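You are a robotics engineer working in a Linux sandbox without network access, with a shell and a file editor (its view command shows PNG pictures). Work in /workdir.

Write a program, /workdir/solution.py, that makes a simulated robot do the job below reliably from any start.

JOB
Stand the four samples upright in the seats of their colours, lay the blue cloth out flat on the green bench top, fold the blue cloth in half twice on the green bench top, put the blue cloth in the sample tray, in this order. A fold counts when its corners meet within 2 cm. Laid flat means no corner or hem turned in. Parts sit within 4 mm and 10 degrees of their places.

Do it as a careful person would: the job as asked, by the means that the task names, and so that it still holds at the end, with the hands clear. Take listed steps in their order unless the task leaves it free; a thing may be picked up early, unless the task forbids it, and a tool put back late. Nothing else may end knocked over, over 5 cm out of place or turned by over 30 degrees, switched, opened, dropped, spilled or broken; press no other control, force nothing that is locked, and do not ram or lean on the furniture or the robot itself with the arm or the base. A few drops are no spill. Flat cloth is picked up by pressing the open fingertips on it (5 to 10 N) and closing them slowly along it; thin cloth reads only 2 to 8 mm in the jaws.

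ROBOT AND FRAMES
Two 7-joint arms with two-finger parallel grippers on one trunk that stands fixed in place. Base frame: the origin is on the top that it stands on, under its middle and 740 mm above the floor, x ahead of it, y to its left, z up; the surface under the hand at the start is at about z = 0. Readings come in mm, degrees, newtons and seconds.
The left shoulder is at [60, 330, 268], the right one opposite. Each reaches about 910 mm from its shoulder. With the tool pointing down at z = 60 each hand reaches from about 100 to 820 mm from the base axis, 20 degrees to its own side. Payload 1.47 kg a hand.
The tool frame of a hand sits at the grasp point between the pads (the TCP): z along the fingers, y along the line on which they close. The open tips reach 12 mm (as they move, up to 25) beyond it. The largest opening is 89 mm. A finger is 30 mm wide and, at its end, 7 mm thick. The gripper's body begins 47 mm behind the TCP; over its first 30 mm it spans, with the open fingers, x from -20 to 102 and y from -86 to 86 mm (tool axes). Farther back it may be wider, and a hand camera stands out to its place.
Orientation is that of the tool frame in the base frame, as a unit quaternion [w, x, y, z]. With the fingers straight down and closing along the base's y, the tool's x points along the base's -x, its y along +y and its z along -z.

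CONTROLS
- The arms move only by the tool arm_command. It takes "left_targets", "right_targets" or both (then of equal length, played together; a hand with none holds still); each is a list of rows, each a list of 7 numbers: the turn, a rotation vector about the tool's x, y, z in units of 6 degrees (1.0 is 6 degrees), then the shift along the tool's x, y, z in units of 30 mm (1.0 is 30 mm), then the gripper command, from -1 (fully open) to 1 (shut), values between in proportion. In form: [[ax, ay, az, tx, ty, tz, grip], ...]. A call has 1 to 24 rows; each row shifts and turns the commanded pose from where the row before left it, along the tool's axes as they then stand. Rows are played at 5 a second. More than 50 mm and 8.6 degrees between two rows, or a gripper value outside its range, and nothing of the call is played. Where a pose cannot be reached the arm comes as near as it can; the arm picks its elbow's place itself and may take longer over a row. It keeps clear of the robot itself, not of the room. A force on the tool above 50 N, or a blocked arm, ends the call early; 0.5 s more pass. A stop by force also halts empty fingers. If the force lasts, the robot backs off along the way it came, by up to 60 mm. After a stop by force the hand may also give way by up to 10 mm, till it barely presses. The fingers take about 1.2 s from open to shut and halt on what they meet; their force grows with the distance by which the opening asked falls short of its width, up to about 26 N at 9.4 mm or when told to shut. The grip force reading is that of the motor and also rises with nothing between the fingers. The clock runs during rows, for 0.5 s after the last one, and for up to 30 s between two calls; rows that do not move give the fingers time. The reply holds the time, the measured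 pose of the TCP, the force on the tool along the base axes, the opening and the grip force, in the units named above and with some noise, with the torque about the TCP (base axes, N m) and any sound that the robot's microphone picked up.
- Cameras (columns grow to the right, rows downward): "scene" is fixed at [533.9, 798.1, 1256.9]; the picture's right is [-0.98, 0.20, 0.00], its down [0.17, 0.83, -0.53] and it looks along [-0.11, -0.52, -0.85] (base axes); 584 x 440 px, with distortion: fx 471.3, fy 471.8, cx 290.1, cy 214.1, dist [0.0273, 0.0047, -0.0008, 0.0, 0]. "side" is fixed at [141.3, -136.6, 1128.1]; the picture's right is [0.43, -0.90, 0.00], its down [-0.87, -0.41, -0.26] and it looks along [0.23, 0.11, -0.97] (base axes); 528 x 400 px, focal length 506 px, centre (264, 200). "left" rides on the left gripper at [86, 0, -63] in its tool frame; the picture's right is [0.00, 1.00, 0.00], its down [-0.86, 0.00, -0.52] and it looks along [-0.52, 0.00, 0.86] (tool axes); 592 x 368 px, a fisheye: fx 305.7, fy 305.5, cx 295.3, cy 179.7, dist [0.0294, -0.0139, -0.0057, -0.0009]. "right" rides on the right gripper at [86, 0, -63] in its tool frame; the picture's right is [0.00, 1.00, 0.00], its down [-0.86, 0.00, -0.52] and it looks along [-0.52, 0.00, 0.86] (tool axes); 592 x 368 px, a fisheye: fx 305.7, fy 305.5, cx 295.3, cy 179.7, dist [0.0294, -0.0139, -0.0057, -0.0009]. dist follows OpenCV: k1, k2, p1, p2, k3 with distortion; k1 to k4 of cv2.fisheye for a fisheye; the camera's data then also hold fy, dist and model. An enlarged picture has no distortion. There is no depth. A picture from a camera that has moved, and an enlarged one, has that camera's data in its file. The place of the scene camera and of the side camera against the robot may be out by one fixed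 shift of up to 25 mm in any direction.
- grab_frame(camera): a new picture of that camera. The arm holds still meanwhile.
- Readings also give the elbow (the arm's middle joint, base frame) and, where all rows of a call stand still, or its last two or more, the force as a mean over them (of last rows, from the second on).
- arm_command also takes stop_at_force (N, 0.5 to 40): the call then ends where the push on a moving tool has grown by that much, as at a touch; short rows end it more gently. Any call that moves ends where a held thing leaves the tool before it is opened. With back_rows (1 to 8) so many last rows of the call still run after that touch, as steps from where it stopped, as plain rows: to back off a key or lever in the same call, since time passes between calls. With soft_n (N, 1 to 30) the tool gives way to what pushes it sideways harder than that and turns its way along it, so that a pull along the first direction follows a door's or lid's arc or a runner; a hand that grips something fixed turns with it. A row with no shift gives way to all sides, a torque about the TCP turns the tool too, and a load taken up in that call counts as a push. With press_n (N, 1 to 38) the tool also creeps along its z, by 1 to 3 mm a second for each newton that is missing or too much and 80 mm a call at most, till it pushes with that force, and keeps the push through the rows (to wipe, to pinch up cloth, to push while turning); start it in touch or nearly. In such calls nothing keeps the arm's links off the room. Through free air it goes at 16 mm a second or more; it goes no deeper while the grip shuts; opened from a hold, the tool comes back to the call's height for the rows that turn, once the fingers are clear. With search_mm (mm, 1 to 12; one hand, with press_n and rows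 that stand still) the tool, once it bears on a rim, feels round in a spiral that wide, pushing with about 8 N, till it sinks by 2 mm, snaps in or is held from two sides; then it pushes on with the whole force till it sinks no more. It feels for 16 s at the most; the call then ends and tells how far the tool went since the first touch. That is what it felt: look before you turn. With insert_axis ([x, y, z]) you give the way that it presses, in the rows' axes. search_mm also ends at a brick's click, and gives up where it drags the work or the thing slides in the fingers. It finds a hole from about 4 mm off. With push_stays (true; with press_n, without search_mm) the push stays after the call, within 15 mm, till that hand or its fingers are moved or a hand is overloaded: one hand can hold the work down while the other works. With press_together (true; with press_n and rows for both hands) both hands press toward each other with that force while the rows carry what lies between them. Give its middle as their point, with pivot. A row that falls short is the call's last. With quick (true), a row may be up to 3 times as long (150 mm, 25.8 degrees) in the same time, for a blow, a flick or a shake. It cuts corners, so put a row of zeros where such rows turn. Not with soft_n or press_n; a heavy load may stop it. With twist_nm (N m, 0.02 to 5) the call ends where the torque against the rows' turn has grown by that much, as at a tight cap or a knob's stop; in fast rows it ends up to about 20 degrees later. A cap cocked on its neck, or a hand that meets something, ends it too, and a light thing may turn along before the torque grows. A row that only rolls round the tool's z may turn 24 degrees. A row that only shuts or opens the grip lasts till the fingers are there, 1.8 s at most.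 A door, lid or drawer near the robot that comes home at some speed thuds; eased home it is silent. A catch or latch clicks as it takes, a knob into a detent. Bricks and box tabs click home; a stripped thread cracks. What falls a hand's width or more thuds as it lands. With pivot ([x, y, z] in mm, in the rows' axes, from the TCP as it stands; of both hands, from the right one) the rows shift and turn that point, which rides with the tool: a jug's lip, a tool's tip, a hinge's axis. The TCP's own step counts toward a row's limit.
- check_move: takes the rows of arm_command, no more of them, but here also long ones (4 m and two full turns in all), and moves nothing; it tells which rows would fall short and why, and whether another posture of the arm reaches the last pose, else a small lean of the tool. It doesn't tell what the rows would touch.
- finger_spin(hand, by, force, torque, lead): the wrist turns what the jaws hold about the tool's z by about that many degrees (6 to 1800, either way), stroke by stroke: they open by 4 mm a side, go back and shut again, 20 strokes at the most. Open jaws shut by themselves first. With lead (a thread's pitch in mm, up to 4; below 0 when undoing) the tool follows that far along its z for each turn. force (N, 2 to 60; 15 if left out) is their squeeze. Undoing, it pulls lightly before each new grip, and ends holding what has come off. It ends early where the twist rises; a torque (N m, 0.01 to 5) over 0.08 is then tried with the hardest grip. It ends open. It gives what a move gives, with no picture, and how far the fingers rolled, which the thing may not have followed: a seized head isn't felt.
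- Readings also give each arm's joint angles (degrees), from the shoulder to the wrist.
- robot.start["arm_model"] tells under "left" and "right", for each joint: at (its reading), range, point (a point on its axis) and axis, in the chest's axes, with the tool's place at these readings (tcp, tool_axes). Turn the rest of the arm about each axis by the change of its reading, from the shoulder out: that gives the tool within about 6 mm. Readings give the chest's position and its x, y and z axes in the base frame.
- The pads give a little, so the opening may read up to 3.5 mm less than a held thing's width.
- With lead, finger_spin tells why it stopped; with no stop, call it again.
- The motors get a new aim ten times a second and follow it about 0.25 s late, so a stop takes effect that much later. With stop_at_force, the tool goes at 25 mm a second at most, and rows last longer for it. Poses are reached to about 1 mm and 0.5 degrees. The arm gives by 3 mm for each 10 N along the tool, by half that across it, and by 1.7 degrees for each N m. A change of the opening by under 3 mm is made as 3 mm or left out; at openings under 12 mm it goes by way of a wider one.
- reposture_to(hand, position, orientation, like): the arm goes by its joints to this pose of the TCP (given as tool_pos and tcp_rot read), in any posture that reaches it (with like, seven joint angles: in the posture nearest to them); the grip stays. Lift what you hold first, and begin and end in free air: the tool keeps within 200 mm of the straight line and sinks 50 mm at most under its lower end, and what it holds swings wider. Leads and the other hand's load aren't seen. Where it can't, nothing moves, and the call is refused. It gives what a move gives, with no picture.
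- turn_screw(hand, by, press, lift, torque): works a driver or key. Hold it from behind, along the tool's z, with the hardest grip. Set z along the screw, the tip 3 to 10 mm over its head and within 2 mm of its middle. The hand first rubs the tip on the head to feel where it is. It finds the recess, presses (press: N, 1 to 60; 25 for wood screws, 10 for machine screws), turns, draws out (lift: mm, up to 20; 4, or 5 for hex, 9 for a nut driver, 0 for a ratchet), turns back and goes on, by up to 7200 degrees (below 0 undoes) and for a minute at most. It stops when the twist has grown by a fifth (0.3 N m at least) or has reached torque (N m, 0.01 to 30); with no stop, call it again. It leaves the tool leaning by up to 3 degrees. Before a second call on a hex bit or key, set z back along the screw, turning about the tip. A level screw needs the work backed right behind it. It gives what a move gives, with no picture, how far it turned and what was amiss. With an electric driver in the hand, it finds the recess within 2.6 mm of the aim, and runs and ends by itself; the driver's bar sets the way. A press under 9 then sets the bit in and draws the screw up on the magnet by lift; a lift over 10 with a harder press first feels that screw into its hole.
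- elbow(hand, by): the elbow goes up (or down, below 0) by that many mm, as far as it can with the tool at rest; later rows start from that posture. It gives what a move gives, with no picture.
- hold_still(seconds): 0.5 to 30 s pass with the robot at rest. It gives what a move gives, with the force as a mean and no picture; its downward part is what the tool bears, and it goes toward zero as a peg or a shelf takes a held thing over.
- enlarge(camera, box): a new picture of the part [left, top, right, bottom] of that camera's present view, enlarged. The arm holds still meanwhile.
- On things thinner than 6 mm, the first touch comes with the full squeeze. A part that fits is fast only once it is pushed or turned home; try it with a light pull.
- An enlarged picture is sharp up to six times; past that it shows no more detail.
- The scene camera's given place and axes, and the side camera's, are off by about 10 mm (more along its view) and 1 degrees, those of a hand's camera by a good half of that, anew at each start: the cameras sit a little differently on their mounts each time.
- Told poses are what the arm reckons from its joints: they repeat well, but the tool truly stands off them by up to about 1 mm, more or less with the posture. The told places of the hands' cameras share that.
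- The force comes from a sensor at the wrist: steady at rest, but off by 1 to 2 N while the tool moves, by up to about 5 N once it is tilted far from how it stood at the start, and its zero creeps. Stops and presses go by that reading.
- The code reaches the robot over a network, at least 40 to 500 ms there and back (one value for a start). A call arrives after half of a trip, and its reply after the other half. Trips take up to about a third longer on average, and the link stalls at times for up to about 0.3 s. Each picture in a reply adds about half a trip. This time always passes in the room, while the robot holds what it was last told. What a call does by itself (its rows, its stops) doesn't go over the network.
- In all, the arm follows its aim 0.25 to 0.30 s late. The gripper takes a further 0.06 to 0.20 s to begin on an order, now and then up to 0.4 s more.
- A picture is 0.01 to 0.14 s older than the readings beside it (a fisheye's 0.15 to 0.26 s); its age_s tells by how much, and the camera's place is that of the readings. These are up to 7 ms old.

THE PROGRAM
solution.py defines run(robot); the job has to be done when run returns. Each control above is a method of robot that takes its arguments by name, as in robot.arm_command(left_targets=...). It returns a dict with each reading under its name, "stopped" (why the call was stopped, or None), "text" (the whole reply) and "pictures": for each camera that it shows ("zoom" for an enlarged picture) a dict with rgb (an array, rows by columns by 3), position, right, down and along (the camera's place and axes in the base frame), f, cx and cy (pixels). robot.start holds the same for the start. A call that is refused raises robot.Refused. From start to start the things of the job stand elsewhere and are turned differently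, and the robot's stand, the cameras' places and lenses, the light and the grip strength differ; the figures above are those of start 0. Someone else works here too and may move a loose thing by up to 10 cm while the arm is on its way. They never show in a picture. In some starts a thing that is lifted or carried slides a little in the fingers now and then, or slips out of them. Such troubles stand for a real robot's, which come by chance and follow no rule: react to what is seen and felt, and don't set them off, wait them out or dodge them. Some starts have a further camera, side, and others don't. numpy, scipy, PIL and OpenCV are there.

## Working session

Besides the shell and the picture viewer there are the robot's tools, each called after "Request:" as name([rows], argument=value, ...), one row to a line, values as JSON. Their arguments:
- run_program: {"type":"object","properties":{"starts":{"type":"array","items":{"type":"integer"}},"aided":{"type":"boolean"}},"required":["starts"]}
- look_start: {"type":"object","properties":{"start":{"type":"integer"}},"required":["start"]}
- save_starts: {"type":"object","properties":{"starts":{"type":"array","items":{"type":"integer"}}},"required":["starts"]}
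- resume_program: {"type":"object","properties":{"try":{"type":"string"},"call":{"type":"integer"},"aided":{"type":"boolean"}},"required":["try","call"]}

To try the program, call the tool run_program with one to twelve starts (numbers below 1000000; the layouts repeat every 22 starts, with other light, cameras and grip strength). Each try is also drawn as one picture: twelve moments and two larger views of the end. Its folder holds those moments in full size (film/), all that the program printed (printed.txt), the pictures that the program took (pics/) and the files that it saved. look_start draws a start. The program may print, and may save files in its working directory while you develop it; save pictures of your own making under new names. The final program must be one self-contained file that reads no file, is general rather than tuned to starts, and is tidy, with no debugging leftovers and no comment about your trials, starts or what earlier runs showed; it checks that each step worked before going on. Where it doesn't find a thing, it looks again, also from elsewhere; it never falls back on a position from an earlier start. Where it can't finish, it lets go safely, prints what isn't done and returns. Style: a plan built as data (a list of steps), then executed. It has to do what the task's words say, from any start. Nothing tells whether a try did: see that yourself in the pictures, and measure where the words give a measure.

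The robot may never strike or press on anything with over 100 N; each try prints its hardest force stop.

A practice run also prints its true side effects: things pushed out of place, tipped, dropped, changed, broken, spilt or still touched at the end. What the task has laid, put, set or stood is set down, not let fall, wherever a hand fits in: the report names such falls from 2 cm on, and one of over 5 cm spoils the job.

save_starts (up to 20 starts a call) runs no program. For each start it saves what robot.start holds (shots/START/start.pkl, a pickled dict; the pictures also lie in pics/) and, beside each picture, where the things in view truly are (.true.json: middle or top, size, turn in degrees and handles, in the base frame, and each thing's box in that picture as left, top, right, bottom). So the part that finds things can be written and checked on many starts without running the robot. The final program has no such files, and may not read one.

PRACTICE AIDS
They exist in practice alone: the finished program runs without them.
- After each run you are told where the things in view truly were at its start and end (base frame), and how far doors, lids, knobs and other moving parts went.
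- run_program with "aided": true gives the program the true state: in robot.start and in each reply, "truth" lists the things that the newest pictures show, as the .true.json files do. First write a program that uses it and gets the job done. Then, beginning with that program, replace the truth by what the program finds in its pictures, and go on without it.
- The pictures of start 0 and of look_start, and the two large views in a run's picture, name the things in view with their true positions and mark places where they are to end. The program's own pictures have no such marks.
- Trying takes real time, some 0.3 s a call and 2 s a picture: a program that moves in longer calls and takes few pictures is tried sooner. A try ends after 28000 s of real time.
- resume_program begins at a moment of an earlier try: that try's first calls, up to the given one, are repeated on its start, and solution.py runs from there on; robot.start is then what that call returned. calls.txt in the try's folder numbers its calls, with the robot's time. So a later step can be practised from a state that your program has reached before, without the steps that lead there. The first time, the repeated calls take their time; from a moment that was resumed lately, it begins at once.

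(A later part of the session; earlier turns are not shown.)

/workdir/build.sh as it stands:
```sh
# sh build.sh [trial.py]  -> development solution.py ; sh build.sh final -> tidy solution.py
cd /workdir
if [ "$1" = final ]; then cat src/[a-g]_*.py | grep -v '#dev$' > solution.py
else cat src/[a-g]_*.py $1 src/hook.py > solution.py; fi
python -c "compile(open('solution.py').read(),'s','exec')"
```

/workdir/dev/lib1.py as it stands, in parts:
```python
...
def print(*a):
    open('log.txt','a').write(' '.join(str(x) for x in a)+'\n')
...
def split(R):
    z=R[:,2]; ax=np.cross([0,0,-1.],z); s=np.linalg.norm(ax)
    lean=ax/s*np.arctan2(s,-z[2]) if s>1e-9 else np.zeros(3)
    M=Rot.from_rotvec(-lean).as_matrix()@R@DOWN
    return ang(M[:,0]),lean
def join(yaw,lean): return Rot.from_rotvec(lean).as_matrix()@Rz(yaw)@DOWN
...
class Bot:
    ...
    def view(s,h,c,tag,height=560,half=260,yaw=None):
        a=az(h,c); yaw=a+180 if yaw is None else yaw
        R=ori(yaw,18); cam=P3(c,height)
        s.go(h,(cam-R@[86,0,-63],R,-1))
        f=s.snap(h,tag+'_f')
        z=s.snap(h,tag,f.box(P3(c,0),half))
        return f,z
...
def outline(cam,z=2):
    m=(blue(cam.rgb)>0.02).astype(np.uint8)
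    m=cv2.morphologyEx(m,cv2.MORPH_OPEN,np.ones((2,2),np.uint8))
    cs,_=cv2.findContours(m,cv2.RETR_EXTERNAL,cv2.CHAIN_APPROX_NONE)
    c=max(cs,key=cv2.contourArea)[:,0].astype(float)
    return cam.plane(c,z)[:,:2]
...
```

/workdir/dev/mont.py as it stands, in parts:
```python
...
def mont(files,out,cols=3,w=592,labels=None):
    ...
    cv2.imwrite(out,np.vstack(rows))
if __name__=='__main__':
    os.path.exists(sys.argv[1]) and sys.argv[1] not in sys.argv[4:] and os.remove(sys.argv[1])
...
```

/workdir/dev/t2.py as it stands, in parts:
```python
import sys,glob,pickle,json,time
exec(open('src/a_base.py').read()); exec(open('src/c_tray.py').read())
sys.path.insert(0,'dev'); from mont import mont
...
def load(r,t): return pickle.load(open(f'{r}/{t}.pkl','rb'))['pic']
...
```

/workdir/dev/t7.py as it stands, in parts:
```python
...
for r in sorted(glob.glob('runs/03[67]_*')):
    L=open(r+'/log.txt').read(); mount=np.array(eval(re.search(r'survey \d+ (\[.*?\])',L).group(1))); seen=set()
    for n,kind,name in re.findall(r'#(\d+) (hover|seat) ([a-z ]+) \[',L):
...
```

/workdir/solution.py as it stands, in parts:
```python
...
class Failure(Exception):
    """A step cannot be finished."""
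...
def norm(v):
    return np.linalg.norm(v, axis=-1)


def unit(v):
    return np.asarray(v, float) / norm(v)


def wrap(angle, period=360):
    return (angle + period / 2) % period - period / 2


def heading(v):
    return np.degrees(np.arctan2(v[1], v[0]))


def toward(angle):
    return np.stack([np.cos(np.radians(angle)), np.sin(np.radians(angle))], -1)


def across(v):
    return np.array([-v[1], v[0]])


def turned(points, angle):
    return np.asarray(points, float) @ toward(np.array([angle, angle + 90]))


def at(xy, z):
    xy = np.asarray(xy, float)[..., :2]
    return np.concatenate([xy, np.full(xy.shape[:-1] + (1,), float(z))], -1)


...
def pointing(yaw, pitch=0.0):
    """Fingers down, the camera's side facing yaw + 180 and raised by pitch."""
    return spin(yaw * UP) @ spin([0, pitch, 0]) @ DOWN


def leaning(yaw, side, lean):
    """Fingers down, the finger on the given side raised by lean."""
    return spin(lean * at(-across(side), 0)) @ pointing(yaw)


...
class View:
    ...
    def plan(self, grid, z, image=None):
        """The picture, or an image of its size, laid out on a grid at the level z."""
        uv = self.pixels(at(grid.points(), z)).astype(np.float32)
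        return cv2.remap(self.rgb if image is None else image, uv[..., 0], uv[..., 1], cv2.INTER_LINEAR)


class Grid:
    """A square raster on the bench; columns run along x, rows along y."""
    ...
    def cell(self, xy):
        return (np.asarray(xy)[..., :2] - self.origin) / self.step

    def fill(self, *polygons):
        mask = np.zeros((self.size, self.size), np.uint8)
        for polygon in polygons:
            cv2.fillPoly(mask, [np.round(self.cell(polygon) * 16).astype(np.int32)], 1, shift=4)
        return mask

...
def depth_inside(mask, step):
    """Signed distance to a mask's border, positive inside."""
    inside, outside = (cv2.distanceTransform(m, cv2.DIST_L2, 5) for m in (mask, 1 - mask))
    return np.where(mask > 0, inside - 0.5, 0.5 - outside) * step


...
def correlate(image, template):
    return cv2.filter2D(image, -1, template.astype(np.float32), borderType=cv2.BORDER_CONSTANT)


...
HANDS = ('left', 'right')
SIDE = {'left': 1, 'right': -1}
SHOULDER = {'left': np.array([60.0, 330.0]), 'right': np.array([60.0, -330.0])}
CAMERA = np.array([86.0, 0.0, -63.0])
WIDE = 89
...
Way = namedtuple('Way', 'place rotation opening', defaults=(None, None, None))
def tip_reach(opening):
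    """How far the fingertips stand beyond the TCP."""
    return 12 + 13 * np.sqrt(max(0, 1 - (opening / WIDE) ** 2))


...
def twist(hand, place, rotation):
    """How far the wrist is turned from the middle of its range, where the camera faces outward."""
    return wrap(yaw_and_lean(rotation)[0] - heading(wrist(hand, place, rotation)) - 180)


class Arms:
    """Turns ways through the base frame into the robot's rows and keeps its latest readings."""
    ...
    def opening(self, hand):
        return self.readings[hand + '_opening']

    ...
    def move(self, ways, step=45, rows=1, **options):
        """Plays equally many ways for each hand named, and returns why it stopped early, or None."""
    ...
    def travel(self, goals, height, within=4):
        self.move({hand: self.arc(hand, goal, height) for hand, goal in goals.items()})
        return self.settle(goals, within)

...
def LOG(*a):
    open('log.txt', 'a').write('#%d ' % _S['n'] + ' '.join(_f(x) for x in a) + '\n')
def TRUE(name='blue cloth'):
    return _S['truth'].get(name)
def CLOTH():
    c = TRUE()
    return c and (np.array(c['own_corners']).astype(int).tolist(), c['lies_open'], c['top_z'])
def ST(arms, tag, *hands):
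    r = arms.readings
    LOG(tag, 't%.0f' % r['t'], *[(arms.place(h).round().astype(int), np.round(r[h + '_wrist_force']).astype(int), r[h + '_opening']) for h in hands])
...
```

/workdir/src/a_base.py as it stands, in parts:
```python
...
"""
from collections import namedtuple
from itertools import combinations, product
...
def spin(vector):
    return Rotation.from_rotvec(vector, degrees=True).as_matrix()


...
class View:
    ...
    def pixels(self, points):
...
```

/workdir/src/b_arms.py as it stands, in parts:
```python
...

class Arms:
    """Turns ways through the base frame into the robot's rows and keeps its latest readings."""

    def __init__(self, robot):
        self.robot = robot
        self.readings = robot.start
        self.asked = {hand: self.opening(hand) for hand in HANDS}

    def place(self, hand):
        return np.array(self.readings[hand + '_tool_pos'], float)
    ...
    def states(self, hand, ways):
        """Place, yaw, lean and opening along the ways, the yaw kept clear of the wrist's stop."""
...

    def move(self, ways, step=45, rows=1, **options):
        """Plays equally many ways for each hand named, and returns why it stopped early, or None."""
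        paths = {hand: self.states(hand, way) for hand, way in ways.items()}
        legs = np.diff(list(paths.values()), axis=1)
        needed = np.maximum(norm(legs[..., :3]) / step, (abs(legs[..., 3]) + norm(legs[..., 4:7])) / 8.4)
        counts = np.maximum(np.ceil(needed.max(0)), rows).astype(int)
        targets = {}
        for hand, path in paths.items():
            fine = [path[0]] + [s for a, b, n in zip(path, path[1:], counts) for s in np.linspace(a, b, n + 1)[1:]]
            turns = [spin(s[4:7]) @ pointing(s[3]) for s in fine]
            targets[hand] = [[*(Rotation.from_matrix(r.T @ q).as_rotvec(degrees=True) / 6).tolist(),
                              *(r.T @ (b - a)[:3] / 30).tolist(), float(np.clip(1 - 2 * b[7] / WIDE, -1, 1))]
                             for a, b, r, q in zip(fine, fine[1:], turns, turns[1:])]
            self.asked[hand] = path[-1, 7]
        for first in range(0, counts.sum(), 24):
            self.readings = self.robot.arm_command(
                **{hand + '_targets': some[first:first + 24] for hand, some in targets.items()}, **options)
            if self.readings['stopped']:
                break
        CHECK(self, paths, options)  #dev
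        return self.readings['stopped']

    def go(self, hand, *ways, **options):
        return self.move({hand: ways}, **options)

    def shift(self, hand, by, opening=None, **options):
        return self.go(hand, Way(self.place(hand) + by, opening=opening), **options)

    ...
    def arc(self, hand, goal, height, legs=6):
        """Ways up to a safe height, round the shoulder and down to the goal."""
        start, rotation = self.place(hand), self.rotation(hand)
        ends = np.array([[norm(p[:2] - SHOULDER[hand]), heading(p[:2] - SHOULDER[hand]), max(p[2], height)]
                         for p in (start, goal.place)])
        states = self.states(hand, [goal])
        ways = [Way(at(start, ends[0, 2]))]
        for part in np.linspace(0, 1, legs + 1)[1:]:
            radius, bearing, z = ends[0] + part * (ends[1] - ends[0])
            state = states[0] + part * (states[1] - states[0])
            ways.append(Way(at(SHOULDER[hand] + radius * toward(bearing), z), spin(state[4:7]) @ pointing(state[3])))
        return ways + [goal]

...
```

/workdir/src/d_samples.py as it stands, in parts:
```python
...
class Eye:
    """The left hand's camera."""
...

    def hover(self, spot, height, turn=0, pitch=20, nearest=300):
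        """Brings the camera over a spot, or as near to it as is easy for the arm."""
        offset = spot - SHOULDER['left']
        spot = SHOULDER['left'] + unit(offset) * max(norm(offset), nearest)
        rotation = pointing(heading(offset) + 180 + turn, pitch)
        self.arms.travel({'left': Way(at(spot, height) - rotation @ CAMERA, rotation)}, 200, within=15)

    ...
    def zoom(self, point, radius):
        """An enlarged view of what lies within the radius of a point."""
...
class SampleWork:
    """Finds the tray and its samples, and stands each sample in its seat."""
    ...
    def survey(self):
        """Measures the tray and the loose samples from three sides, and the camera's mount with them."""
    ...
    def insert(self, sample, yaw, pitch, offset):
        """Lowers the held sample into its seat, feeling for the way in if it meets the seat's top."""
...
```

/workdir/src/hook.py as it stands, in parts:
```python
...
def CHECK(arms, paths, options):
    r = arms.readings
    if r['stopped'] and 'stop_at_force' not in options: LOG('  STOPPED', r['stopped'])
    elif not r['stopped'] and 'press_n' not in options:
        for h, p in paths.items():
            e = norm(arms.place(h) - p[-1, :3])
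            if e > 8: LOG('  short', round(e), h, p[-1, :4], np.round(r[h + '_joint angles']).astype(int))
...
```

```bash
cd /workdir && cat > src/e_shape.py <<'E'


# ---------------------------------------------------------------- seeing the cloth

LENGTH, BREADTH = 383, 309

# place, the way into the cloth, and the angle that the cloth fills round it, nearby and farther out
Corner = namedtuple('Corner', 'place inward near_angle far_angle index')


class Shape:
    """The cloth's outline on the bench; it runs anticlockwise, and is empty if no cloth is in view."""

    def __init__(self, view, level=2):
        self.grid = Grid([300, -100], 400, 1.5)
        r, g, b = np.moveaxis(cv2.GaussianBlur(view.rgb.astype(np.float32), (0, 0), 0.8), -1, 0)
        blue = view.plan(self.grid, level, (b - g) / (r + g + b + 30))
        x, y = np.moveaxis(self.grid.points(), -1, 0)
        clear_of_mast = (x > 80) | (y < -60) & (x > -40)
        mask = cv2.morphologyEx(np.uint8((blue > 0.03) & clear_of_mast), cv2.MORPH_OPEN, np.ones((3, 3)))
        contours = cv2.findContours(mask, cv2.RETR_EXTERNAL, cv2.CHAIN_APPROX_NONE)[0]
        outlines = [self.grid.place(c[::-1, 0]) for c in contours if cv2.contourArea(c) > 2000]
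        self.outline = max(outlines, key=lambda o: self.grid.fill(o)[blue > 0.12].sum(), default=np.zeros((0, 2)))
        self.mask = self.grid.fill(self.outline) if outlines else 0 * mask
        self.body = self.grid.points()[self.mask > 0]
        self.spread = len(self.body) * self.grid.step ** 2 / (LENGTH * BREADTH)

    def sample(self, image, points):
        column, row = np.moveaxis(np.clip(np.round(self.grid.cell(points)).astype(int), 0, self.grid.size - 1), -1, 0)
        return image[row, column]

    def angles(self, radius):
        """The angle that the cloth fills within a radius, at each point of the outline."""
        disc = norm(Grid([0, 0], radius, self.grid.step).points()) <= radius
        return 360 * self.sample(correlate(self.mask.astype(np.float32), disc / disc.sum()), self.outline)

    def corners(self):
        near, far = self.angles(24), self.angles(50)
        found = []
        for index in np.argsort(near):
            place = self.outline[index]
            if near[index] < 150 and all(norm(place - corner.place) > 30 for corner in found):
                inward = unit(self.body[norm(self.body - place) < 40].mean(0) - place)
                found.append(Corner(place, inward, near[index], far[index], index))
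        return found

    def between(self, first, second):
        """The outline from one corner on to another."""
        return np.roll(self.outline, -first.index, 0)[:(second.index - first.index) % len(self.outline) + 1]

    def quad(self):
        """Where the four straight lines that fit the outline best meet, anticlockwise."""
        points = cv2.boxPoints(cv2.minAreaRect(self.outline.astype(np.float32))).astype(float)
        for width in (45, 15, 6):
            lines = []
            for a, b in zip(points, np.roll(points, -1, 0)):
                along, aside = ((self.outline - a) @ np.array([unit(b - a), across(unit(b - a))]).T).T
                near = self.outline[(abs(aside) < width) & (along > 15) & (along < norm(b - a) - 15)]
                fit = cv2.fitLine(np.vstack([near, a, b]).astype(np.float32), cv2.DIST_HUBER, 2, 0.01, 0.01)[:, 0]
                lines.append(np.r_[across(fit[:2]), -across(fit[:2]) @ fit[2:]])
            meets = np.cross(lines, np.roll(lines, 1, 0))
            points = meets[:, :2] / meets[:, 2:]
        return points

    def shortfall(self, points):
        """How far the points lie from the outline."""
        return norm(np.asarray(points)[:, None] - self.outline).min(1)


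def sides(quad):
    return norm(np.roll(quad, -1, 0) - quad)
E
cat > src/f_cloth.py <<'E'


# ---------------------------------------------------------------- handling the cloth

PARK = Way(np.array([300.0, -480, 330]), pointing(150), WIDE)
LANE = 120

# The inner pad stands still at a spot while the outer one closes on it from a width away.
Spot = namedtuple('Spot', 'place inward yaw')
Pinch = namedtuple('Pinch', 'width lean force least')
TOP_LAYER = Pinch(32, (0, 0), 6, 1.2)
ONE_HEM = Pinch(36, (0, 0), 6, 1.2)
TWO_HEMS = Pinch(56, (3, 6), 8, 2.7)
FOUR_HEMS = Pinch(66, (5, 8), 9, 4.9)


def pad_way(spot, opening, z, lean=0):
    """The hand with its inner pad on a spot and its fingertips at the level z."""
    rotation = leaning(spot.yaw, spot.inward, lean)
    middle = at(spot.place - spot.inward * max(opening, 2) / 2, z)
    return Way(middle - rotation[:, 2] * tip_reach(opening), rotation, opening)


def closing_yaw(hand, inward, stops):
    """Of the two yaws that close along a line, the easier for the wrist at the stops (place, further turn)."""
    def strain(yaw):
        twists = [twist(hand, at(place, 0), pointing(yaw + turn)) for place, turn in stops]
        return np.abs(np.unwrap(twists, period=360)).max()

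    return min((heading(inward) + 90, heading(inward) - 90), key=strain)


def reach_lack(hand, place):
    """How far a place on the bench lies outside the ring that a hand reaches."""
    radius = norm(place[:2] - SHOULDER[hand])
    return max(0, 205 - radius, radius - 705)


def arm_gap(places):
    """The least distance between the two arms, seen from above, with the hands at the places."""
    left, right = (np.linspace(SHOULDER[hand], places[hand], 20) for hand in HANDS)
    return norm(left[:, None] - right).min()


def share_out(first, second):
    """Gives two corners to the hands so that both are reached and the arms stay apart."""
    def cost(corners):
        places = {hand: corner.place + 20 * corner.inward for hand, corner in corners.items()}
        return 3 * sum(reach_lack(*item) for item in places.items()) - arm_gap(places)

    return min((dict(zip(HANDS, pair)) for pair in ((first, second), (second, first))), key=cost)


class ClothWork:
    """Spreads the cloth, folds it and carries it."""

    def __init__(self, arms, eye):
        self.arms, self.eye = arms, eye

    def look(self, level=2):
        """Takes the hands off and looks at the cloth from above."""
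        for spot in ([330, -40], [250, -60], [400, 60]):
            self.eye.hover(np.array(spot), 690, pitch=18, other=PARK)
            shape = Shape(self.eye.look(), level)
            if shape.spread:
                middle, radius = cv2.minEnclosingCircle(shape.outline.astype(np.float32))
                shape = Shape(self.eye.zoom(at(middle, level), radius + 25), level)
                LOG('look', shape.spread, CLOTH())  #dev
                return shape
        raise Failure('the cloth was not found')

    def holding(self, hand):
        return TOP_LAYER.least <= self.arms.opening(hand) < 10

    def pinch(self, spots, how):
        """Presses the fingertips on the cloth and closes them: the hands that did not get enough of it."""
        arms = self.arms
        above = {hand: pad_way(spot, how.width, 70, how.lean[0]) for hand, spot in spots.items()}
        if arms.travel(above, 95) > 12:
            return list(spots)
        arms.move({hand: [pad_way(spot, how.width, 5, how.lean[0])] for hand, spot in spots.items()})
        arms.move({hand: [Way()] for hand in spots}, rows=3, press_n=how.force)
        ways = {hand: [] for hand in spots}
        for part, hand in product(np.linspace(0, 1, 7)[1:], spots):
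            way = pad_way(spots[hand], how.width * (1 - part), 0, np.interp(part ** 2, (0, 1), how.lean))
            ways[hand].append(way._replace(place=at(way.place, arms.place(hand)[2])))
        arms.move(ways, press_n=how.force)
        arms.move({hand: [Way()] for hand in spots})
        ST(arms, 'pinched', *spots)  #dev
        return [hand for hand in spots if not how.least <= arms.opening(hand) < 10]

    def take(self, spots, how):
        """Pinches the cloth at the spots, a little farther in where that fails at first."""
        for deeper in (0, 6, 12):
            moved = {hand: spot._replace(place=spot.place + deeper * spot.inward) for hand, spot in spots.items()}
            spots = {hand: spots[hand] for hand in self.pinch(moved, how)}
            if not spots:
                return True
            self.let_go({hand: spot.inward for hand, spot in spots.items()}, how.width, 0.5)
        return False

    def let_go(self, inwards, width, outward=0.5):
        """Opens the fingers on the bench, the inner ones at rest, and lifts the hands."""
        arms = self.arms
        places = {hand: arms.place(hand) - at(inward * width * outward, 0) for hand, inward in inwards.items()}
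        arms.move({hand: [Way(place, opening=width)] for hand, place in places.items()}, rows=5)
        arms.move({hand: [Way(at(place, 110))] for hand, place in places.items()})

    def follow(self, ways, step):
        """Plays ways with the cloth in hand; if it slips out of one hand, the ways are played to their end."""
        held = True
        while self.arms.move(ways, step):
            held = False
            hand, some = next(iter(ways.items()))
            ahead = min(np.argmin([norm(way.place - self.arms.place(hand)) for way in some]) + 1, len(some))
            if len(some) == 1:
                break
            ways = {hand: some[min(ahead, len(some) - 1):] for hand, some in ways.items()}
        return held

    def drag(self, corner):
        """Hangs the cloth from one spot and draws it out along the bench: the way that its tail points."""
        start, end = np.array([165, 60]), np.array([535, -285])
        tail = unit(start - end)
        place = corner.place + 38 * corner.inward
        turn = wrap(heading(tail) - heading(corner.inward), 180)
        yaw = closing_yaw('right', corner.inward, [(place, 0), (start, turn), (end, turn)])
        if self.take({'right': Spot(place, corner.inward, yaw)}, TOP_LAYER):
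            path = [at(place, 150), at((place + start) / 2 + [40, 0], 380), at(start, 510),
                    *(at(start + part * (end - start), z) for part, z in ((0.15, 430), (0.85, 60), (1, 30)))]
            ways = [Way(p, pointing(yaw + turn * min(k / 2, 1))) for k, p in enumerate(path)]
            self.follow({'right': ways}, 36)
            ST(self.arms, 'dragged', 'right')  #dev
            self.let_go({'right': toward(heading(corner.inward) + turn)}, 36)
        return tail

    def stretch(self, middle, z):
        """Draws the hands apart until the cloth between them is taut: their distance then."""
        arms = self.arms
        arms.move({hand: [Way(at(middle + [0, SIDE[hand] * 235], z))] for hand in HANDS}, step=5, stop_at_force=3)
        ST(arms, 'stretched', *HANDS)  #dev
        return norm(arms.place('left') - arms.place('right')) - 6

    def lay(self, spots, how, taut):
        """Hangs the cloth from two spots and lays it along the lane: the way that its tail points."""
        arms = self.arms
        line = spots['left'].place - spots['right'].place
        turn = wrap(90 - heading(line))
        tail = np.sign(turned(spots['left'].inward + spots['right'].inward, turn)[0]) * np.array([1, 0])
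        lane = {'left': LANE, 'right': LANE - norm(line)}
        spots = {hand: spot._replace(yaw=closing_yaw(hand, spot.inward, [
            (spot.place, 0), ([370, lane[hand]], turn), ([170, lane[hand]], turn), ([560, lane[hand]], turn)]))
            for hand, spot in spots.items()}
        if not self.take(spots, how):
            self.let_go({hand: spot.inward for hand, spot in spots.items()}, how.width)
            return None
        middle, span = (arms.place('left') + arms.place('right'))[:2] / 2, norm(arms.place('left') - arms.place('right'))
        goal = np.array([370, LANE - (span if taut else max(span, 380)) / 2])
        arms.move({hand: [Way(at(middle + part * (goal - middle) + SIDE[hand] * span / 2 * turned(unit(line), part * turn), z),
                              pointing(spots[hand].yaw + part * turn))
                          for part, z in ((0, 90), (0.25, 220), (0.5, 320), (0.75, 390), (1, 410))] for hand in HANDS}, step=36)
        if not taut and all(map(self.holding, HANDS)):
            span = self.stretch(goal, 410)
        lane['right'] = LANE - span
        near = 60 + np.sqrt(max(0, 215 ** 2 - (lane['right'] + 330) ** 2))
        first, last = (max(near, 150), 550) if tail[0] < 0 else (575, max(near, 215))
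        path = [(first + part * (last - first), z) for part, z in ((0, 410), (0.14, 365), (0.87, 60), (1, 30))]
        self.follow({hand: [Way(np.array([x, lane[hand], z])) for x, z in path] for hand in HANDS}, 33)
        ST(arms, 'laid', *HANDS)  #dev
        self.let_go({hand: turned(spot.inward, turn) for hand, spot in spots.items()}, how.width + 4)
        return tail
E
python - <<'E'
import re
s=open('/workdir/src/d_samples.py').read()
s=s.replace('''    def hover(self, spot, height, turn=0, pitch=20, nearest=300):
        """Brings the camera over a spot, or as near to it as is easy for the arm."""''','''    def hover(self, spot, height, turn=0, pitch=20, nearest=300, other=None):
        """Brings the camera over a spot, or as near to it as is easy for the arm, and the other hand to its goal."""''')
s=s.replace('''        self.arms.travel({'left': Way(at(spot, height) - rotation @ CAMERA, rotation)}, 200, within=15)''','''        goals = {'left': Way(at(spot, height) - rotation @ CAMERA, rotation, WIDE)}
        self.arms.travel(goals | ({'right': other} if other else {}), 200, within=15)''')
open('/workdir/src/d_samples.py','w').write(s)
E
cat > dev/c1.py <<'E'

def near_truth(p):
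    C=np.array(TRUE()['own_corners'])[:,:2]; d=norm(C-p); return '%d@%d'%(d.argmin(),d.min())
def heap_corner(shape):
    depth=depth_inside(shape.mask,1.5); P=shape.body; d=shape.sample(depth,P)
    r=norm(P-SHOULDER['right'])
    sc=np.minimum(d,30)+0.3*P[:,0]-2*np.maximum(0,215-r)-2*np.maximum(0,150-norm(P))
    p=P[sc.argmax()]; inward=across(unit(p-SHOULDER['right']))
    return Corner(p-22*inward,inward,0,0,0)
def edges(shape):
    out=[]; K=shape.corners()
    for a,b in product(K,K):
        d=norm(b.place-a.place)
        if d<250: continue
        dev=(shape.between(a,b)-a.place)@across(unit(b.place-a.place))
        miss=[max(0,abs(d-(n-8))-12) for n in (BREADTH,LENGTH)]
        q=[max(0,abs(c.near_angle-95)-12)+max(0,abs(c.far_angle-92)-12) for c in(a,b)]
        cost=min(miss[0],miss[1]+10)+2*max(0,abs(dev).max()-12)+min(q)+0.3*max(q)
        out.append((cost,a,b,d,max(q)))
    return sorted(out,key=lambda e:e[0])
def trial(robot):
    arms = Arms(robot); eye = Eye(arms); work = SampleWork(arms, eye); cw=ClothWork(arms,eye)
    arms.move({'left': [Way(at(arms.place('left'), 380))], 'right': [PARK]})
    work.survey()
    shape=cw.look(15); tail=cw.drag(heap_corner(shape)); drags=0
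    for k in range(6):
        shape=cw.look(); K=shape.corners(); E=edges(shape)
        if shape.spread>0.85:
            Q=shape.quad(); LOG('quad',sides(Q),shape.shortfall(Q))
            if shape.spread>0.95 and shape.shortfall(Q).max()<9: break
        if tail is None: tail=toward(140)
        if E and E[0][0]<25:
            c,a,b,d,q=min(E,key=lambda e:e[0]-0.04*(e[1].place+e[2].place)@tail/2); LOG('EDGE',c,d,q,near_truth(a.place),near_truth(b.place))
            cs=share_out(a,b)
            if q<8 and shape.spread>0.7:
                n=across(unit(b.place-a.place)); e=unit(cs['left'].place-cs['right'].place)
                tail=cw.lay({h:Spot(c.place-SIDE[h]*16*e+34*n,n,0) for h,c in cs.items()},ONE_HEM,True)
            else: tail=cw.lay({h:Spot(c.place+42*c.inward,c.inward,0) for h,c in cs.items()},TOP_LAYER,False)
            drags=0; continue
        a=max(K,key=lambda c:c.place@tail-0.2*c.far_angle); b=max(K,key=lambda c:norm(c.place-a.place)-0.2*c.far_angle)
        if drags and norm(a.place-b.place)>330 or norm(a.place-b.place)>420:
            LOG('ENDS',norm(a.place-b.place),near_truth(a.place),near_truth(b.place))
            tail=cw.lay({h:Spot(c.place+42*c.inward,c.inward,0) for h,c in share_out(a,b).items()},TOP_LAYER,False); drags=0
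        else:
            LOG('DRAG',norm(a.place-b.place),near_truth(a.place)); tail=cw.drag(a); drags+=1
    else: cw.look()
E
sh build.sh dev/c1.py && python - <<'E'
import pickle,sys
src=open('/workdir/solution.py').read(); G={}; exec(src,G)
import numpy as np,time
for f in ['runs/012_start0/v1.pkl','runs/033_start11/cloth.pkl','runs/007_start5/v0.pkl']:
    d=pickle.load(open('/workdir/'+f,'rb')); t=time.time(); s=G['Shape'](G['View'](d['pic']))
    print(s.spread, np.cross(s.outline,np.roll(s.outline,-1,0)).sum()/2, [(c.place.round().tolist(),round(float(c.near_angle)),round(float(c.far_angle))) for c in s.corners()]); Q=s.quad(); print(Q.round().tolist(),G['sides'](Q).round(),s.shortfall(Q).round(1),time.time()-t)
E
```

```text
0.9997211589647392 117291.375 [([200.0, -148.0], 98, 95), ([584.0, 144.0], 102, 97), ([582.0, -163.0], 103, 99), ([213.0, 152.0], 125, 113)]
[[198.0, -153.0], [583.0, -169.0], [590.0, 139.0], [207.0, 151.0]] [385. 307. 383. 304.] [4.8 5.6 4.8 4.8] 0.14839601516723633
0.2328195898501863 27102.375 [([108.0, -254.0], 108, 115), ([-39.0, -84.0], 121, 113), ([132.0, -108.0], 123, 118), ([129.0, -218.0], 135, 139), ([-39.0, -181.0], 148, 154)]
[[-17.0, -259.0], [123.0, -253.0], [134.0, -100.0], [-48.0, -58.0]] [140. 153. 187. 204.] [15.1  9.7  6.8 26.4] 0.14263200759887695
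0.4061890035235367 47355.75 [([378.0, 113.0], 94, 92), ([506.0, 5.0], 111, 103), ([363.0, -304.0], 122, 94), ([306.0, -46.0], 122, 112), ([357.0, 48.0], 124, 148), ([440.0, 104.0], 124, 120)]
[[275.0, -214.0], [373.0, -328.0], [523.0, 14.0], [390.0, 131.0]] [149. 373. 177. 363.] [35.1 25.7 19.3 17.7] 0.12125158309936523<stdin>:6: DeprecationWarning: Arrays of 2-dimensional vectors are deprecated. Use arrays of 3-dimensional vectors instead. (deprecated in NumPy 2.0)
```

Request:
run_program(starts=[5], aided=true)

```text
start 5: the program ran to its end; ended at 287 s after 125 calls; force stops 6, the hardest at 64 N; side effects: none; picture: runs/038_start5/film.png
truly, at the start (base frame, mm): green handle middle [285.0, 641.0, 30.0], turned -19.0 degrees; red runner middle [249.0, 553.0, 20.0], turned -19.0 degrees; brass ferrule middle [163.0, 578.0, 27.0], turned -19.0 degrees; black end cap middle [198.0, 666.0, 16.0], turned -19.0 degrees; blue cloth middle [185.0, -172.0, 26.0], its own corners [[196.0, -171.0, 1.0], [189.0, -288.0, 7.0], [232.0, -222.0, 52.0], [94.0, -61.0, 2.0]], 20% lying open; green bench top top [345.0, 195.0, 0.0], turned -90.0 degrees; sample tray top [228.0, 629.0, 4.0], turned -19.0 degrees; sample tray middle [218.0, 601.0, 14.0], turned -19.0 degrees
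truly, at the end (base frame, mm): green handle middle [285.0, 641.0, 30.0], turned -19.0 degrees; red runner middle [249.0, 553.0, 20.0], turned -19.0 degrees; brass ferrule middle [163.0, 578.0, 27.0], turned -19.0 degrees; black end cap middle [198.0, 666.0, 16.0], turned -19.0 degrees; blue cloth middle [417.0, -146.0, 16.0], its own corners [[402.0, -164.0, 2.0], [403.0, -52.0, 2.0], [498.0, -261.0, 13.0], [417.0, -50.0, 49.0]], 23% lying open; green bench top top [345.0, 195.0, 0.0], turned -90.0 degrees; sample tray top [228.0, 629.0, 4.0], turned -19.0 degrees
```

```bash
cd /workdir && cat > dev/cv.py <<'E'
"""montage of the cloth looks of runs: python dev/cv.py cols width rundir..."""
import sys,glob,pickle,re,numpy as np,cv2
sys.path.insert(0,'/workdir/dev'); from mont import mont
G={}; exec(''.join(open(f).read() for f in sorted(glob.glob('/workdir/src/[a-e]_*.py'))),G)
def mount_of(run):
    for l in open(run+'/log.txt'):
        m=re.search(r'survey \d+ \[([^\]]*)\]',l)
        if m: return np.array(eval(m.group(1)))
    return np.zeros(6)
def looks(run):
    mt=mount_of(run)
    for l in open(run+'/log.txt'):
        m=re.match(r'#(\d+) look',l)
        if m:
            d=pickle.load(open('%s/p%03d.pkl'%(run,int(m.group(1))),'rb')); yield int(m.group(1)),G['View'](d['pic'],mt),d
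def draw(v,d,B=(60,640,-370,210),res=1.5,marks=True):
    X,Y=np.meshgrid(np.arange(B[1],B[0],-res),np.arange(B[3],B[2],-res),indexing='ij')
    uv=v.pixels(np.stack([X,Y,X*0+2],-1)).astype(np.float32)
    o=np.clip(cv2.remap(v.rgb,uv[...,0],uv[...,1],cv2.INTER_LINEAR)[:,:,::-1]*1.5,0,255).astype(np.uint8).copy()
    px=lambda p:(int((B[3]-p[1])/res),int((B[1]-p[0])/res))
    for k,p in enumerate(d['truth'].get('blue cloth',{}).get('own_corners',[])): cv2.circle(o,px(p),4,(0,0,255),-1); cv2.putText(o,str(k),px((p[0]+5,p[1]-5)),0,0.6,(0,255,255),1)
    return o
if __name__=='__main__':
    cols=int(sys.argv[1]); ims=[]; lab=[]
    for run in sys.argv[3:]:
        L=list(looks(run))
        for n,v,d in L: ims.append(draw(v,d)); lab.append('%s #%d'%(run.split('start')[1],n))
        while len(sys.argv)>4 and len(ims)%cols: ims.append(ims[0]*0); lab.append('')
    mont(ims,'/workdir/v/m.png',cols,int(sys.argv[2]),lab)
E
python dev/cv.py 4 400 runs/038_start5; cut -c1-220 runs/038_start5/log.txt | tail -n +8
```

```text
#22 look 0.20 (((196,-171,1),(189,-288,7),(232,-222,52),(94,-61,2)),0.20,67.0)
#27 pinched t66 ([200,-147,28],[1,-1,6],2.4)
#29   short 48 right [535,-285,30.0,227] [6,15,-2,137,2,28,-45]
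#29 dragged t74 ([488,-298,25],[-3,2,13],2.4)
#31   STOPPED stopped in row 2 (right hand): the held thing left the tool; the commanded pose is now the measured one
#36 look 0.24 (((244,-109,1),(263,-135,19),(498,-359,2),(270,-226,1)),0.27,51.0)
#36 DRAG 278 0@18
#41 pinched t98 ([254,-138,29],[-1,1,6],5.1)
#43   STOPPED stopped in row 14 (right hand): the force on the tool passed its limit at 50 N (the readings are from after the stop); the commanded pose is now the measured one
#44 dragged t106 ([534,-284,29],[0,0,0],1.50)
#51 look 0.19 (((390,-274,1),(501,-254,7),(420,-214,1),(358,-270,29)),0.23,45.0)
#51 DRAG 193 2@115
#56 pinched t130 ([357,-164,27],[-2,2,7],3.6)
#58   STOPPED stopped in row 17 (right hand): the force on the tool passed its limit at 64 N (the readings are from after the stop); the commanded pose is now the measured one
#59 dragged t139 ([534,-285,28],[0,0,1],3.6)
#66 look 0.25 (((404,-93,1),(446,-155,1),(438,-223,31),(441,-222,2)),0.31,42.0)
#66 DRAG 257 0@60
#71 pinched t164 ([438,-71,26],[0,2,5],1.50)
#73   STOPPED stopped in row 15 (right hand): the force on the tool passed its limit at 50 N (the readings are from after the stop); the commanded pose is now the measured one
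#74 dragged t174 ([534,-285,30],[0,0,0],1.50)
#81 look 0.19 (((499,-213,3),(495,-124,1),(415,-206,1),(357,-89,16)),0.23,47.0)
#81 DRAG 238 3@50
#86 pinched t199 ([340,-125,30],[-2,1,5],2.1)
#88   STOPPED stopped in row 16 (right hand): the force on the tool passed its limit at 61 N (the readings are from after the stop); the commanded pose is now the measured one
#89 dragged t208 ([534,-283,30],[0,0,0],2.1)
#96 look 0.19 (((398,-200,18),(419,-105,13),(364,-205,2),(551,-249,4)),0.23,52.0)
#96 DRAG 202 1@48
#101 pinched t233 ([405,-110,27],[-2,1,8],7.5)
#103   short 124 right [535,-285,30.0,227] [-30,51,47,93,-44,55,-22]
#103 dragged t241 ([656,-261,28],[-8,6,39],5.1)
#104   STOPPED stopped in row 2 (right hand): the force on the tool passed its limit at 53 N (the readings are from after the stop); the commanded pose is now the measured one
#110 look 0.27 (((594,-242,28),(592,-106,1),(400,-31,3),(339,-212,40)),0.40,45.0)
#110 DRAG 250 2@4
#115 pinched t265 ([418,-67,27],[0,1,6],1.50)
#117   STOPPED stopped in row 15 (right hand): the force on the tool passed its limit at 50 N (the readings are from after the stop); the commanded pose is now the measured one
#118 dragged t274 ([535,-284,30],[0,0,0],1.50)
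#125 look 0.20 (((402,-164,2),(403,-52,2),(498,-261,13),(417,-50,49)),0.23,49.0)
#125 END real 902
```

View /workdir/v/m.png

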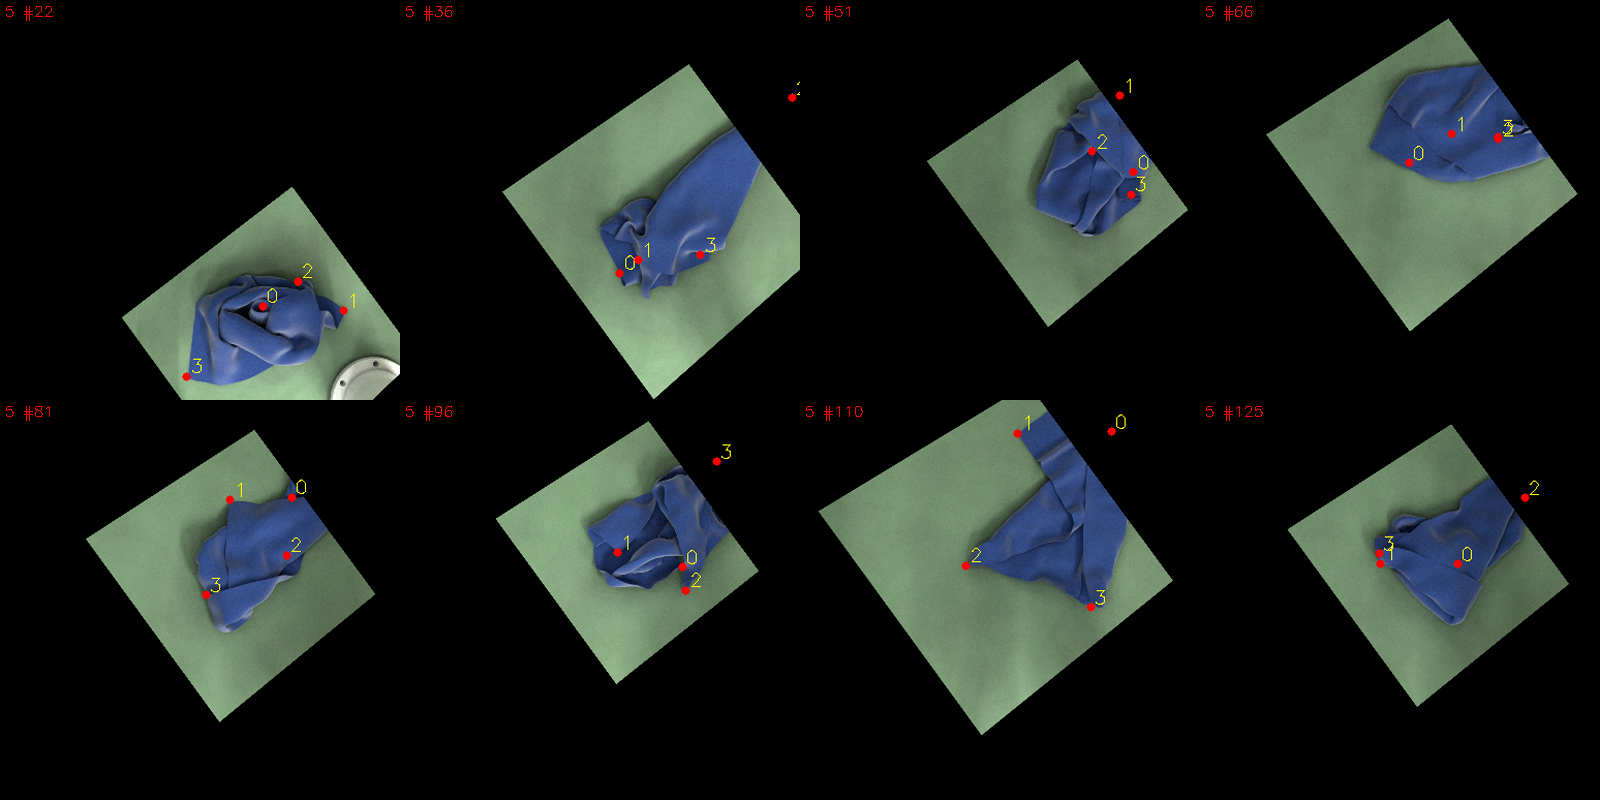

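```bash
cd /workdir && sed -n '27,31p;42,44p;102,104p' runs/038_start5/calls.txt | cut -c1-400; ls runs/038_start5/film; head -c 600 runs/038_start5/printed.txt
```

```text
27 66.1 s arm_command
28 69.5 s arm_command
29 73.5 s arm_command
30 75.4 s arm_command
31 76.8 s arm_command
42 100.9 s arm_command
43 104.6 s arm_command
44 106.0 s arm_command
102 236.8 s arm_command
103 241.2 s arm_command
104 242.4 s arm_command
00_0s.png
01_20s.png
02_35s.png
03_60s.png
04_82s.png
05_105s.png
06_124s.png
07_149s.png
08_182s.png
09_217s.png
10_242s.png
11_287s.png
```

View /workdir/runs/038_start5/film.png

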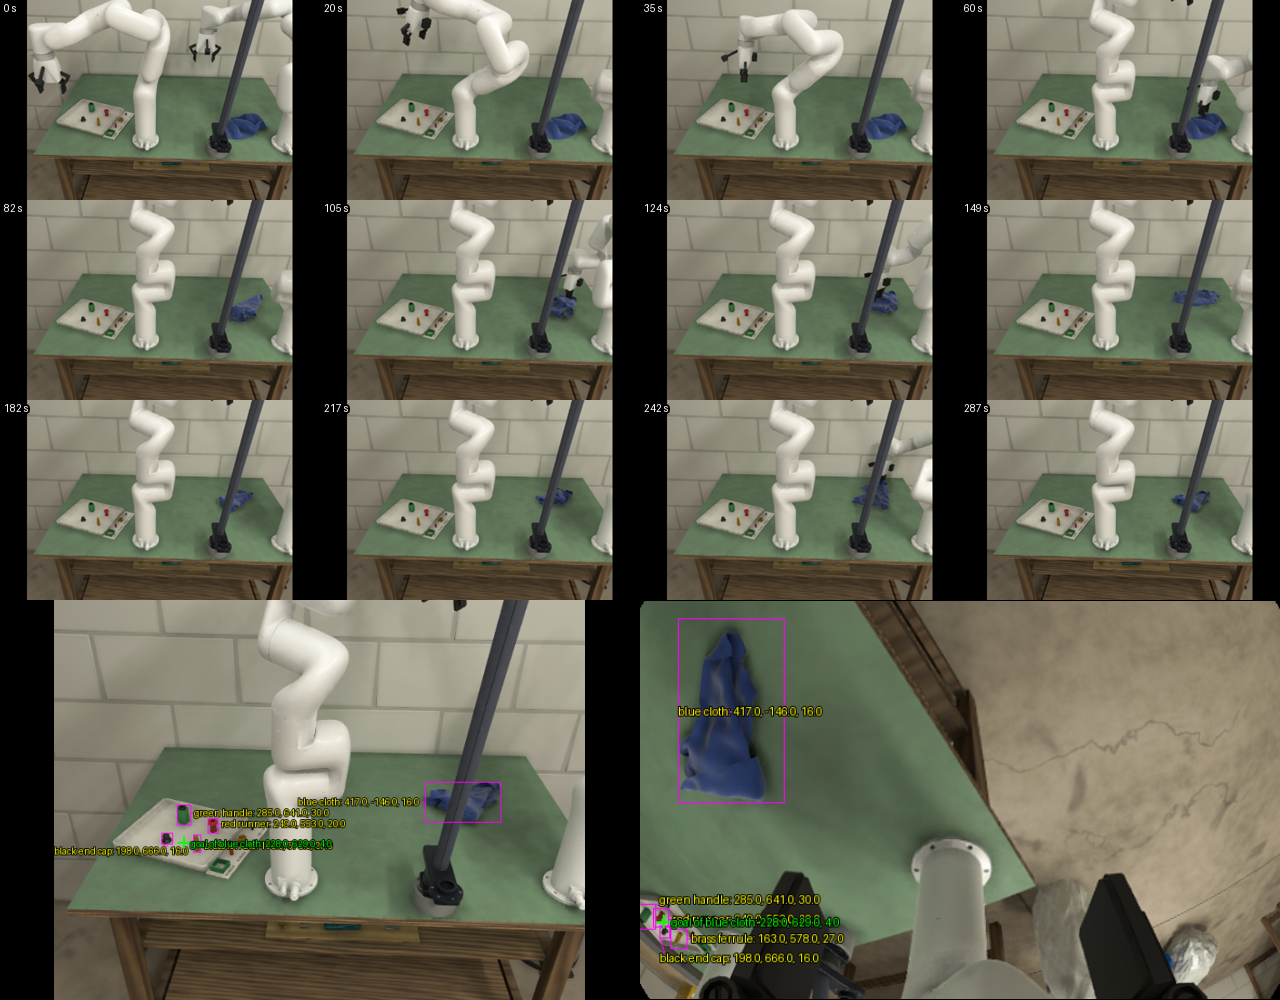

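```bash
cd /workdir && python - <<'E'
s=open('src/b_arms.py').read()
a=s.index('    def move(self'); b=s.index('    def go(self')
s=s[:a]+'''    def move(self, ways, step=45, rows=1, **options):
        """Plays equally many ways for each hand named, and returns why it stopped early, or None.

        Each call starts from the measured poses; the ways that were not played are left in self.ahead.
        """
        self.ahead = {hand: [Way(s[:3], posed(s), s[7]) for s in self.states(hand, some)[1:]]
                      for hand, some in ways.items()}
        while any(self.ahead.values()):
            paths = {hand: self.states(hand, some) for hand, some in self.ahead.items()}
            legs = np.diff(list(paths.values()), axis=1)
            needed = np.maximum(norm(legs[..., :3]) / step, (abs(legs[..., 3]) + norm(legs[..., 4:7])) / 8.4)
            counts = np.maximum(np.ceil(needed.max(0) - 0.01), rows).astype(int)
            targets = {}
            for hand, path in paths.items():
                fine = [path[0]] + [s for a, b, n in zip(path, path[1:], counts) for s in np.linspace(a, b, n + 1)[1:]]
                targets[hand + '_targets'] = [row(a, b) for a, b in zip(fine, fine[1:25])]
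                self.asked[hand] = fine[:25][-1][7]
            self.readings = self.robot.arm_command(**targets, **options)
            stop = re.search(r'row (\\d+)', self.readings['stopped'] or '')
            played = np.sum(np.cumsum(counts) <= (int(stop[1]) - 1 if stop else 24))
            self.ahead = {hand: some[played:] for hand, some in self.ahead.items()}
            CHECK(self, paths, options)  #dev
            if self.readings['stopped']:
                return self.readings['stopped']
        return None

'''+s[b:]
s=s.replace('''class Arms:''','''def posed(state):
    return spin(state[4:7]) @ pointing(state[3])


def row(start, end):
    """The robot's row that leads from one state (place, yaw, lean, opening) to the next."""
    rotation = posed(start)
    turn = Rotation.from_matrix(rotation.T @ posed(end)).as_rotvec(degrees=True)
    return np.r_[turn / 6, (end - start)[:3] @ rotation / 30, np.clip(1 - 2 * end[7] / WIDE, -1, 1)].tolist()


class Arms:''')
s=s.replace('''        self.asked = {hand: self.opening(hand) for hand in HANDS}
''','''        self.asked = {hand: self.opening(hand) for hand in HANDS}
        self.ahead = {}
''')
s=s.replace("spin(state[4:7]) @ pointing(state[3])))","posed(state)))").replace("        start, rotation = self.place(hand), self.rotation(hand)\n        ends","        start = self.place(hand)\n        ends")
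open('src/b_arms.py','w').write(s)
s=open('src/a_base.py').read()
s=s.replace('from collections','import re\nfrom collections',1); open('src/a_base.py','w').write(s)
s=open('src/hook.py').read()
s=s.replace("    elif not r['stopped'] and 'press_n' not in options:","    elif not r['stopped'] and 'short' in r['text']: LOG('  TEXT', r['text'][:260].replace(chr(10),' '))\n    elif not r['stopped'] and 'press_n' not in options and not any(arms.ahead.values()):")
open('src/hook.py','w').write(s)
s=open('src/f_cloth.py').read()
s=s.replace("PARK = Way(np.array([300.0, -480, 330]), pointing(150), WIDE)","PARK = {hand: Way(np.array([300, 480 * side, 330]), pointing(180 + 30 * side), WIDE) for hand, side in SIDE.items()}")
s=s.replace("pitch=18, other=PARK)","pitch=28, other=PARK['right'])")
s=s.replace('''        if arms.travel(above, 95) > 12:''','''        idle = {hand: PARK[hand] for hand in HANDS if hand not in spots and not self.holding(hand)}
        if arms.travel(above | idle, 95) > 12:''')
a=s.index('    def follow('); b=s.index('    def drag(')
s=s[:a]+'''    def follow(self, ways, step):
        """Plays ways with the cloth in hand, to their end even if it slips out: whether it stayed."""
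        for slips in range(3):
            if not self.arms.move(ways, step):
                return not slips
            ways = self.arms.ahead
        return False

'''+s[b:]
open('src/f_cloth.py','w').write(s)
s=open('dev/c1.py').read()
s=s.replace("'right': [PARK]","'right': [PARK['right']]").replace("range(6)","range(5)"); open('dev/c1.py','w').write(s)
E
sh build.sh dev/c1.py
```

```text
(no output)
```

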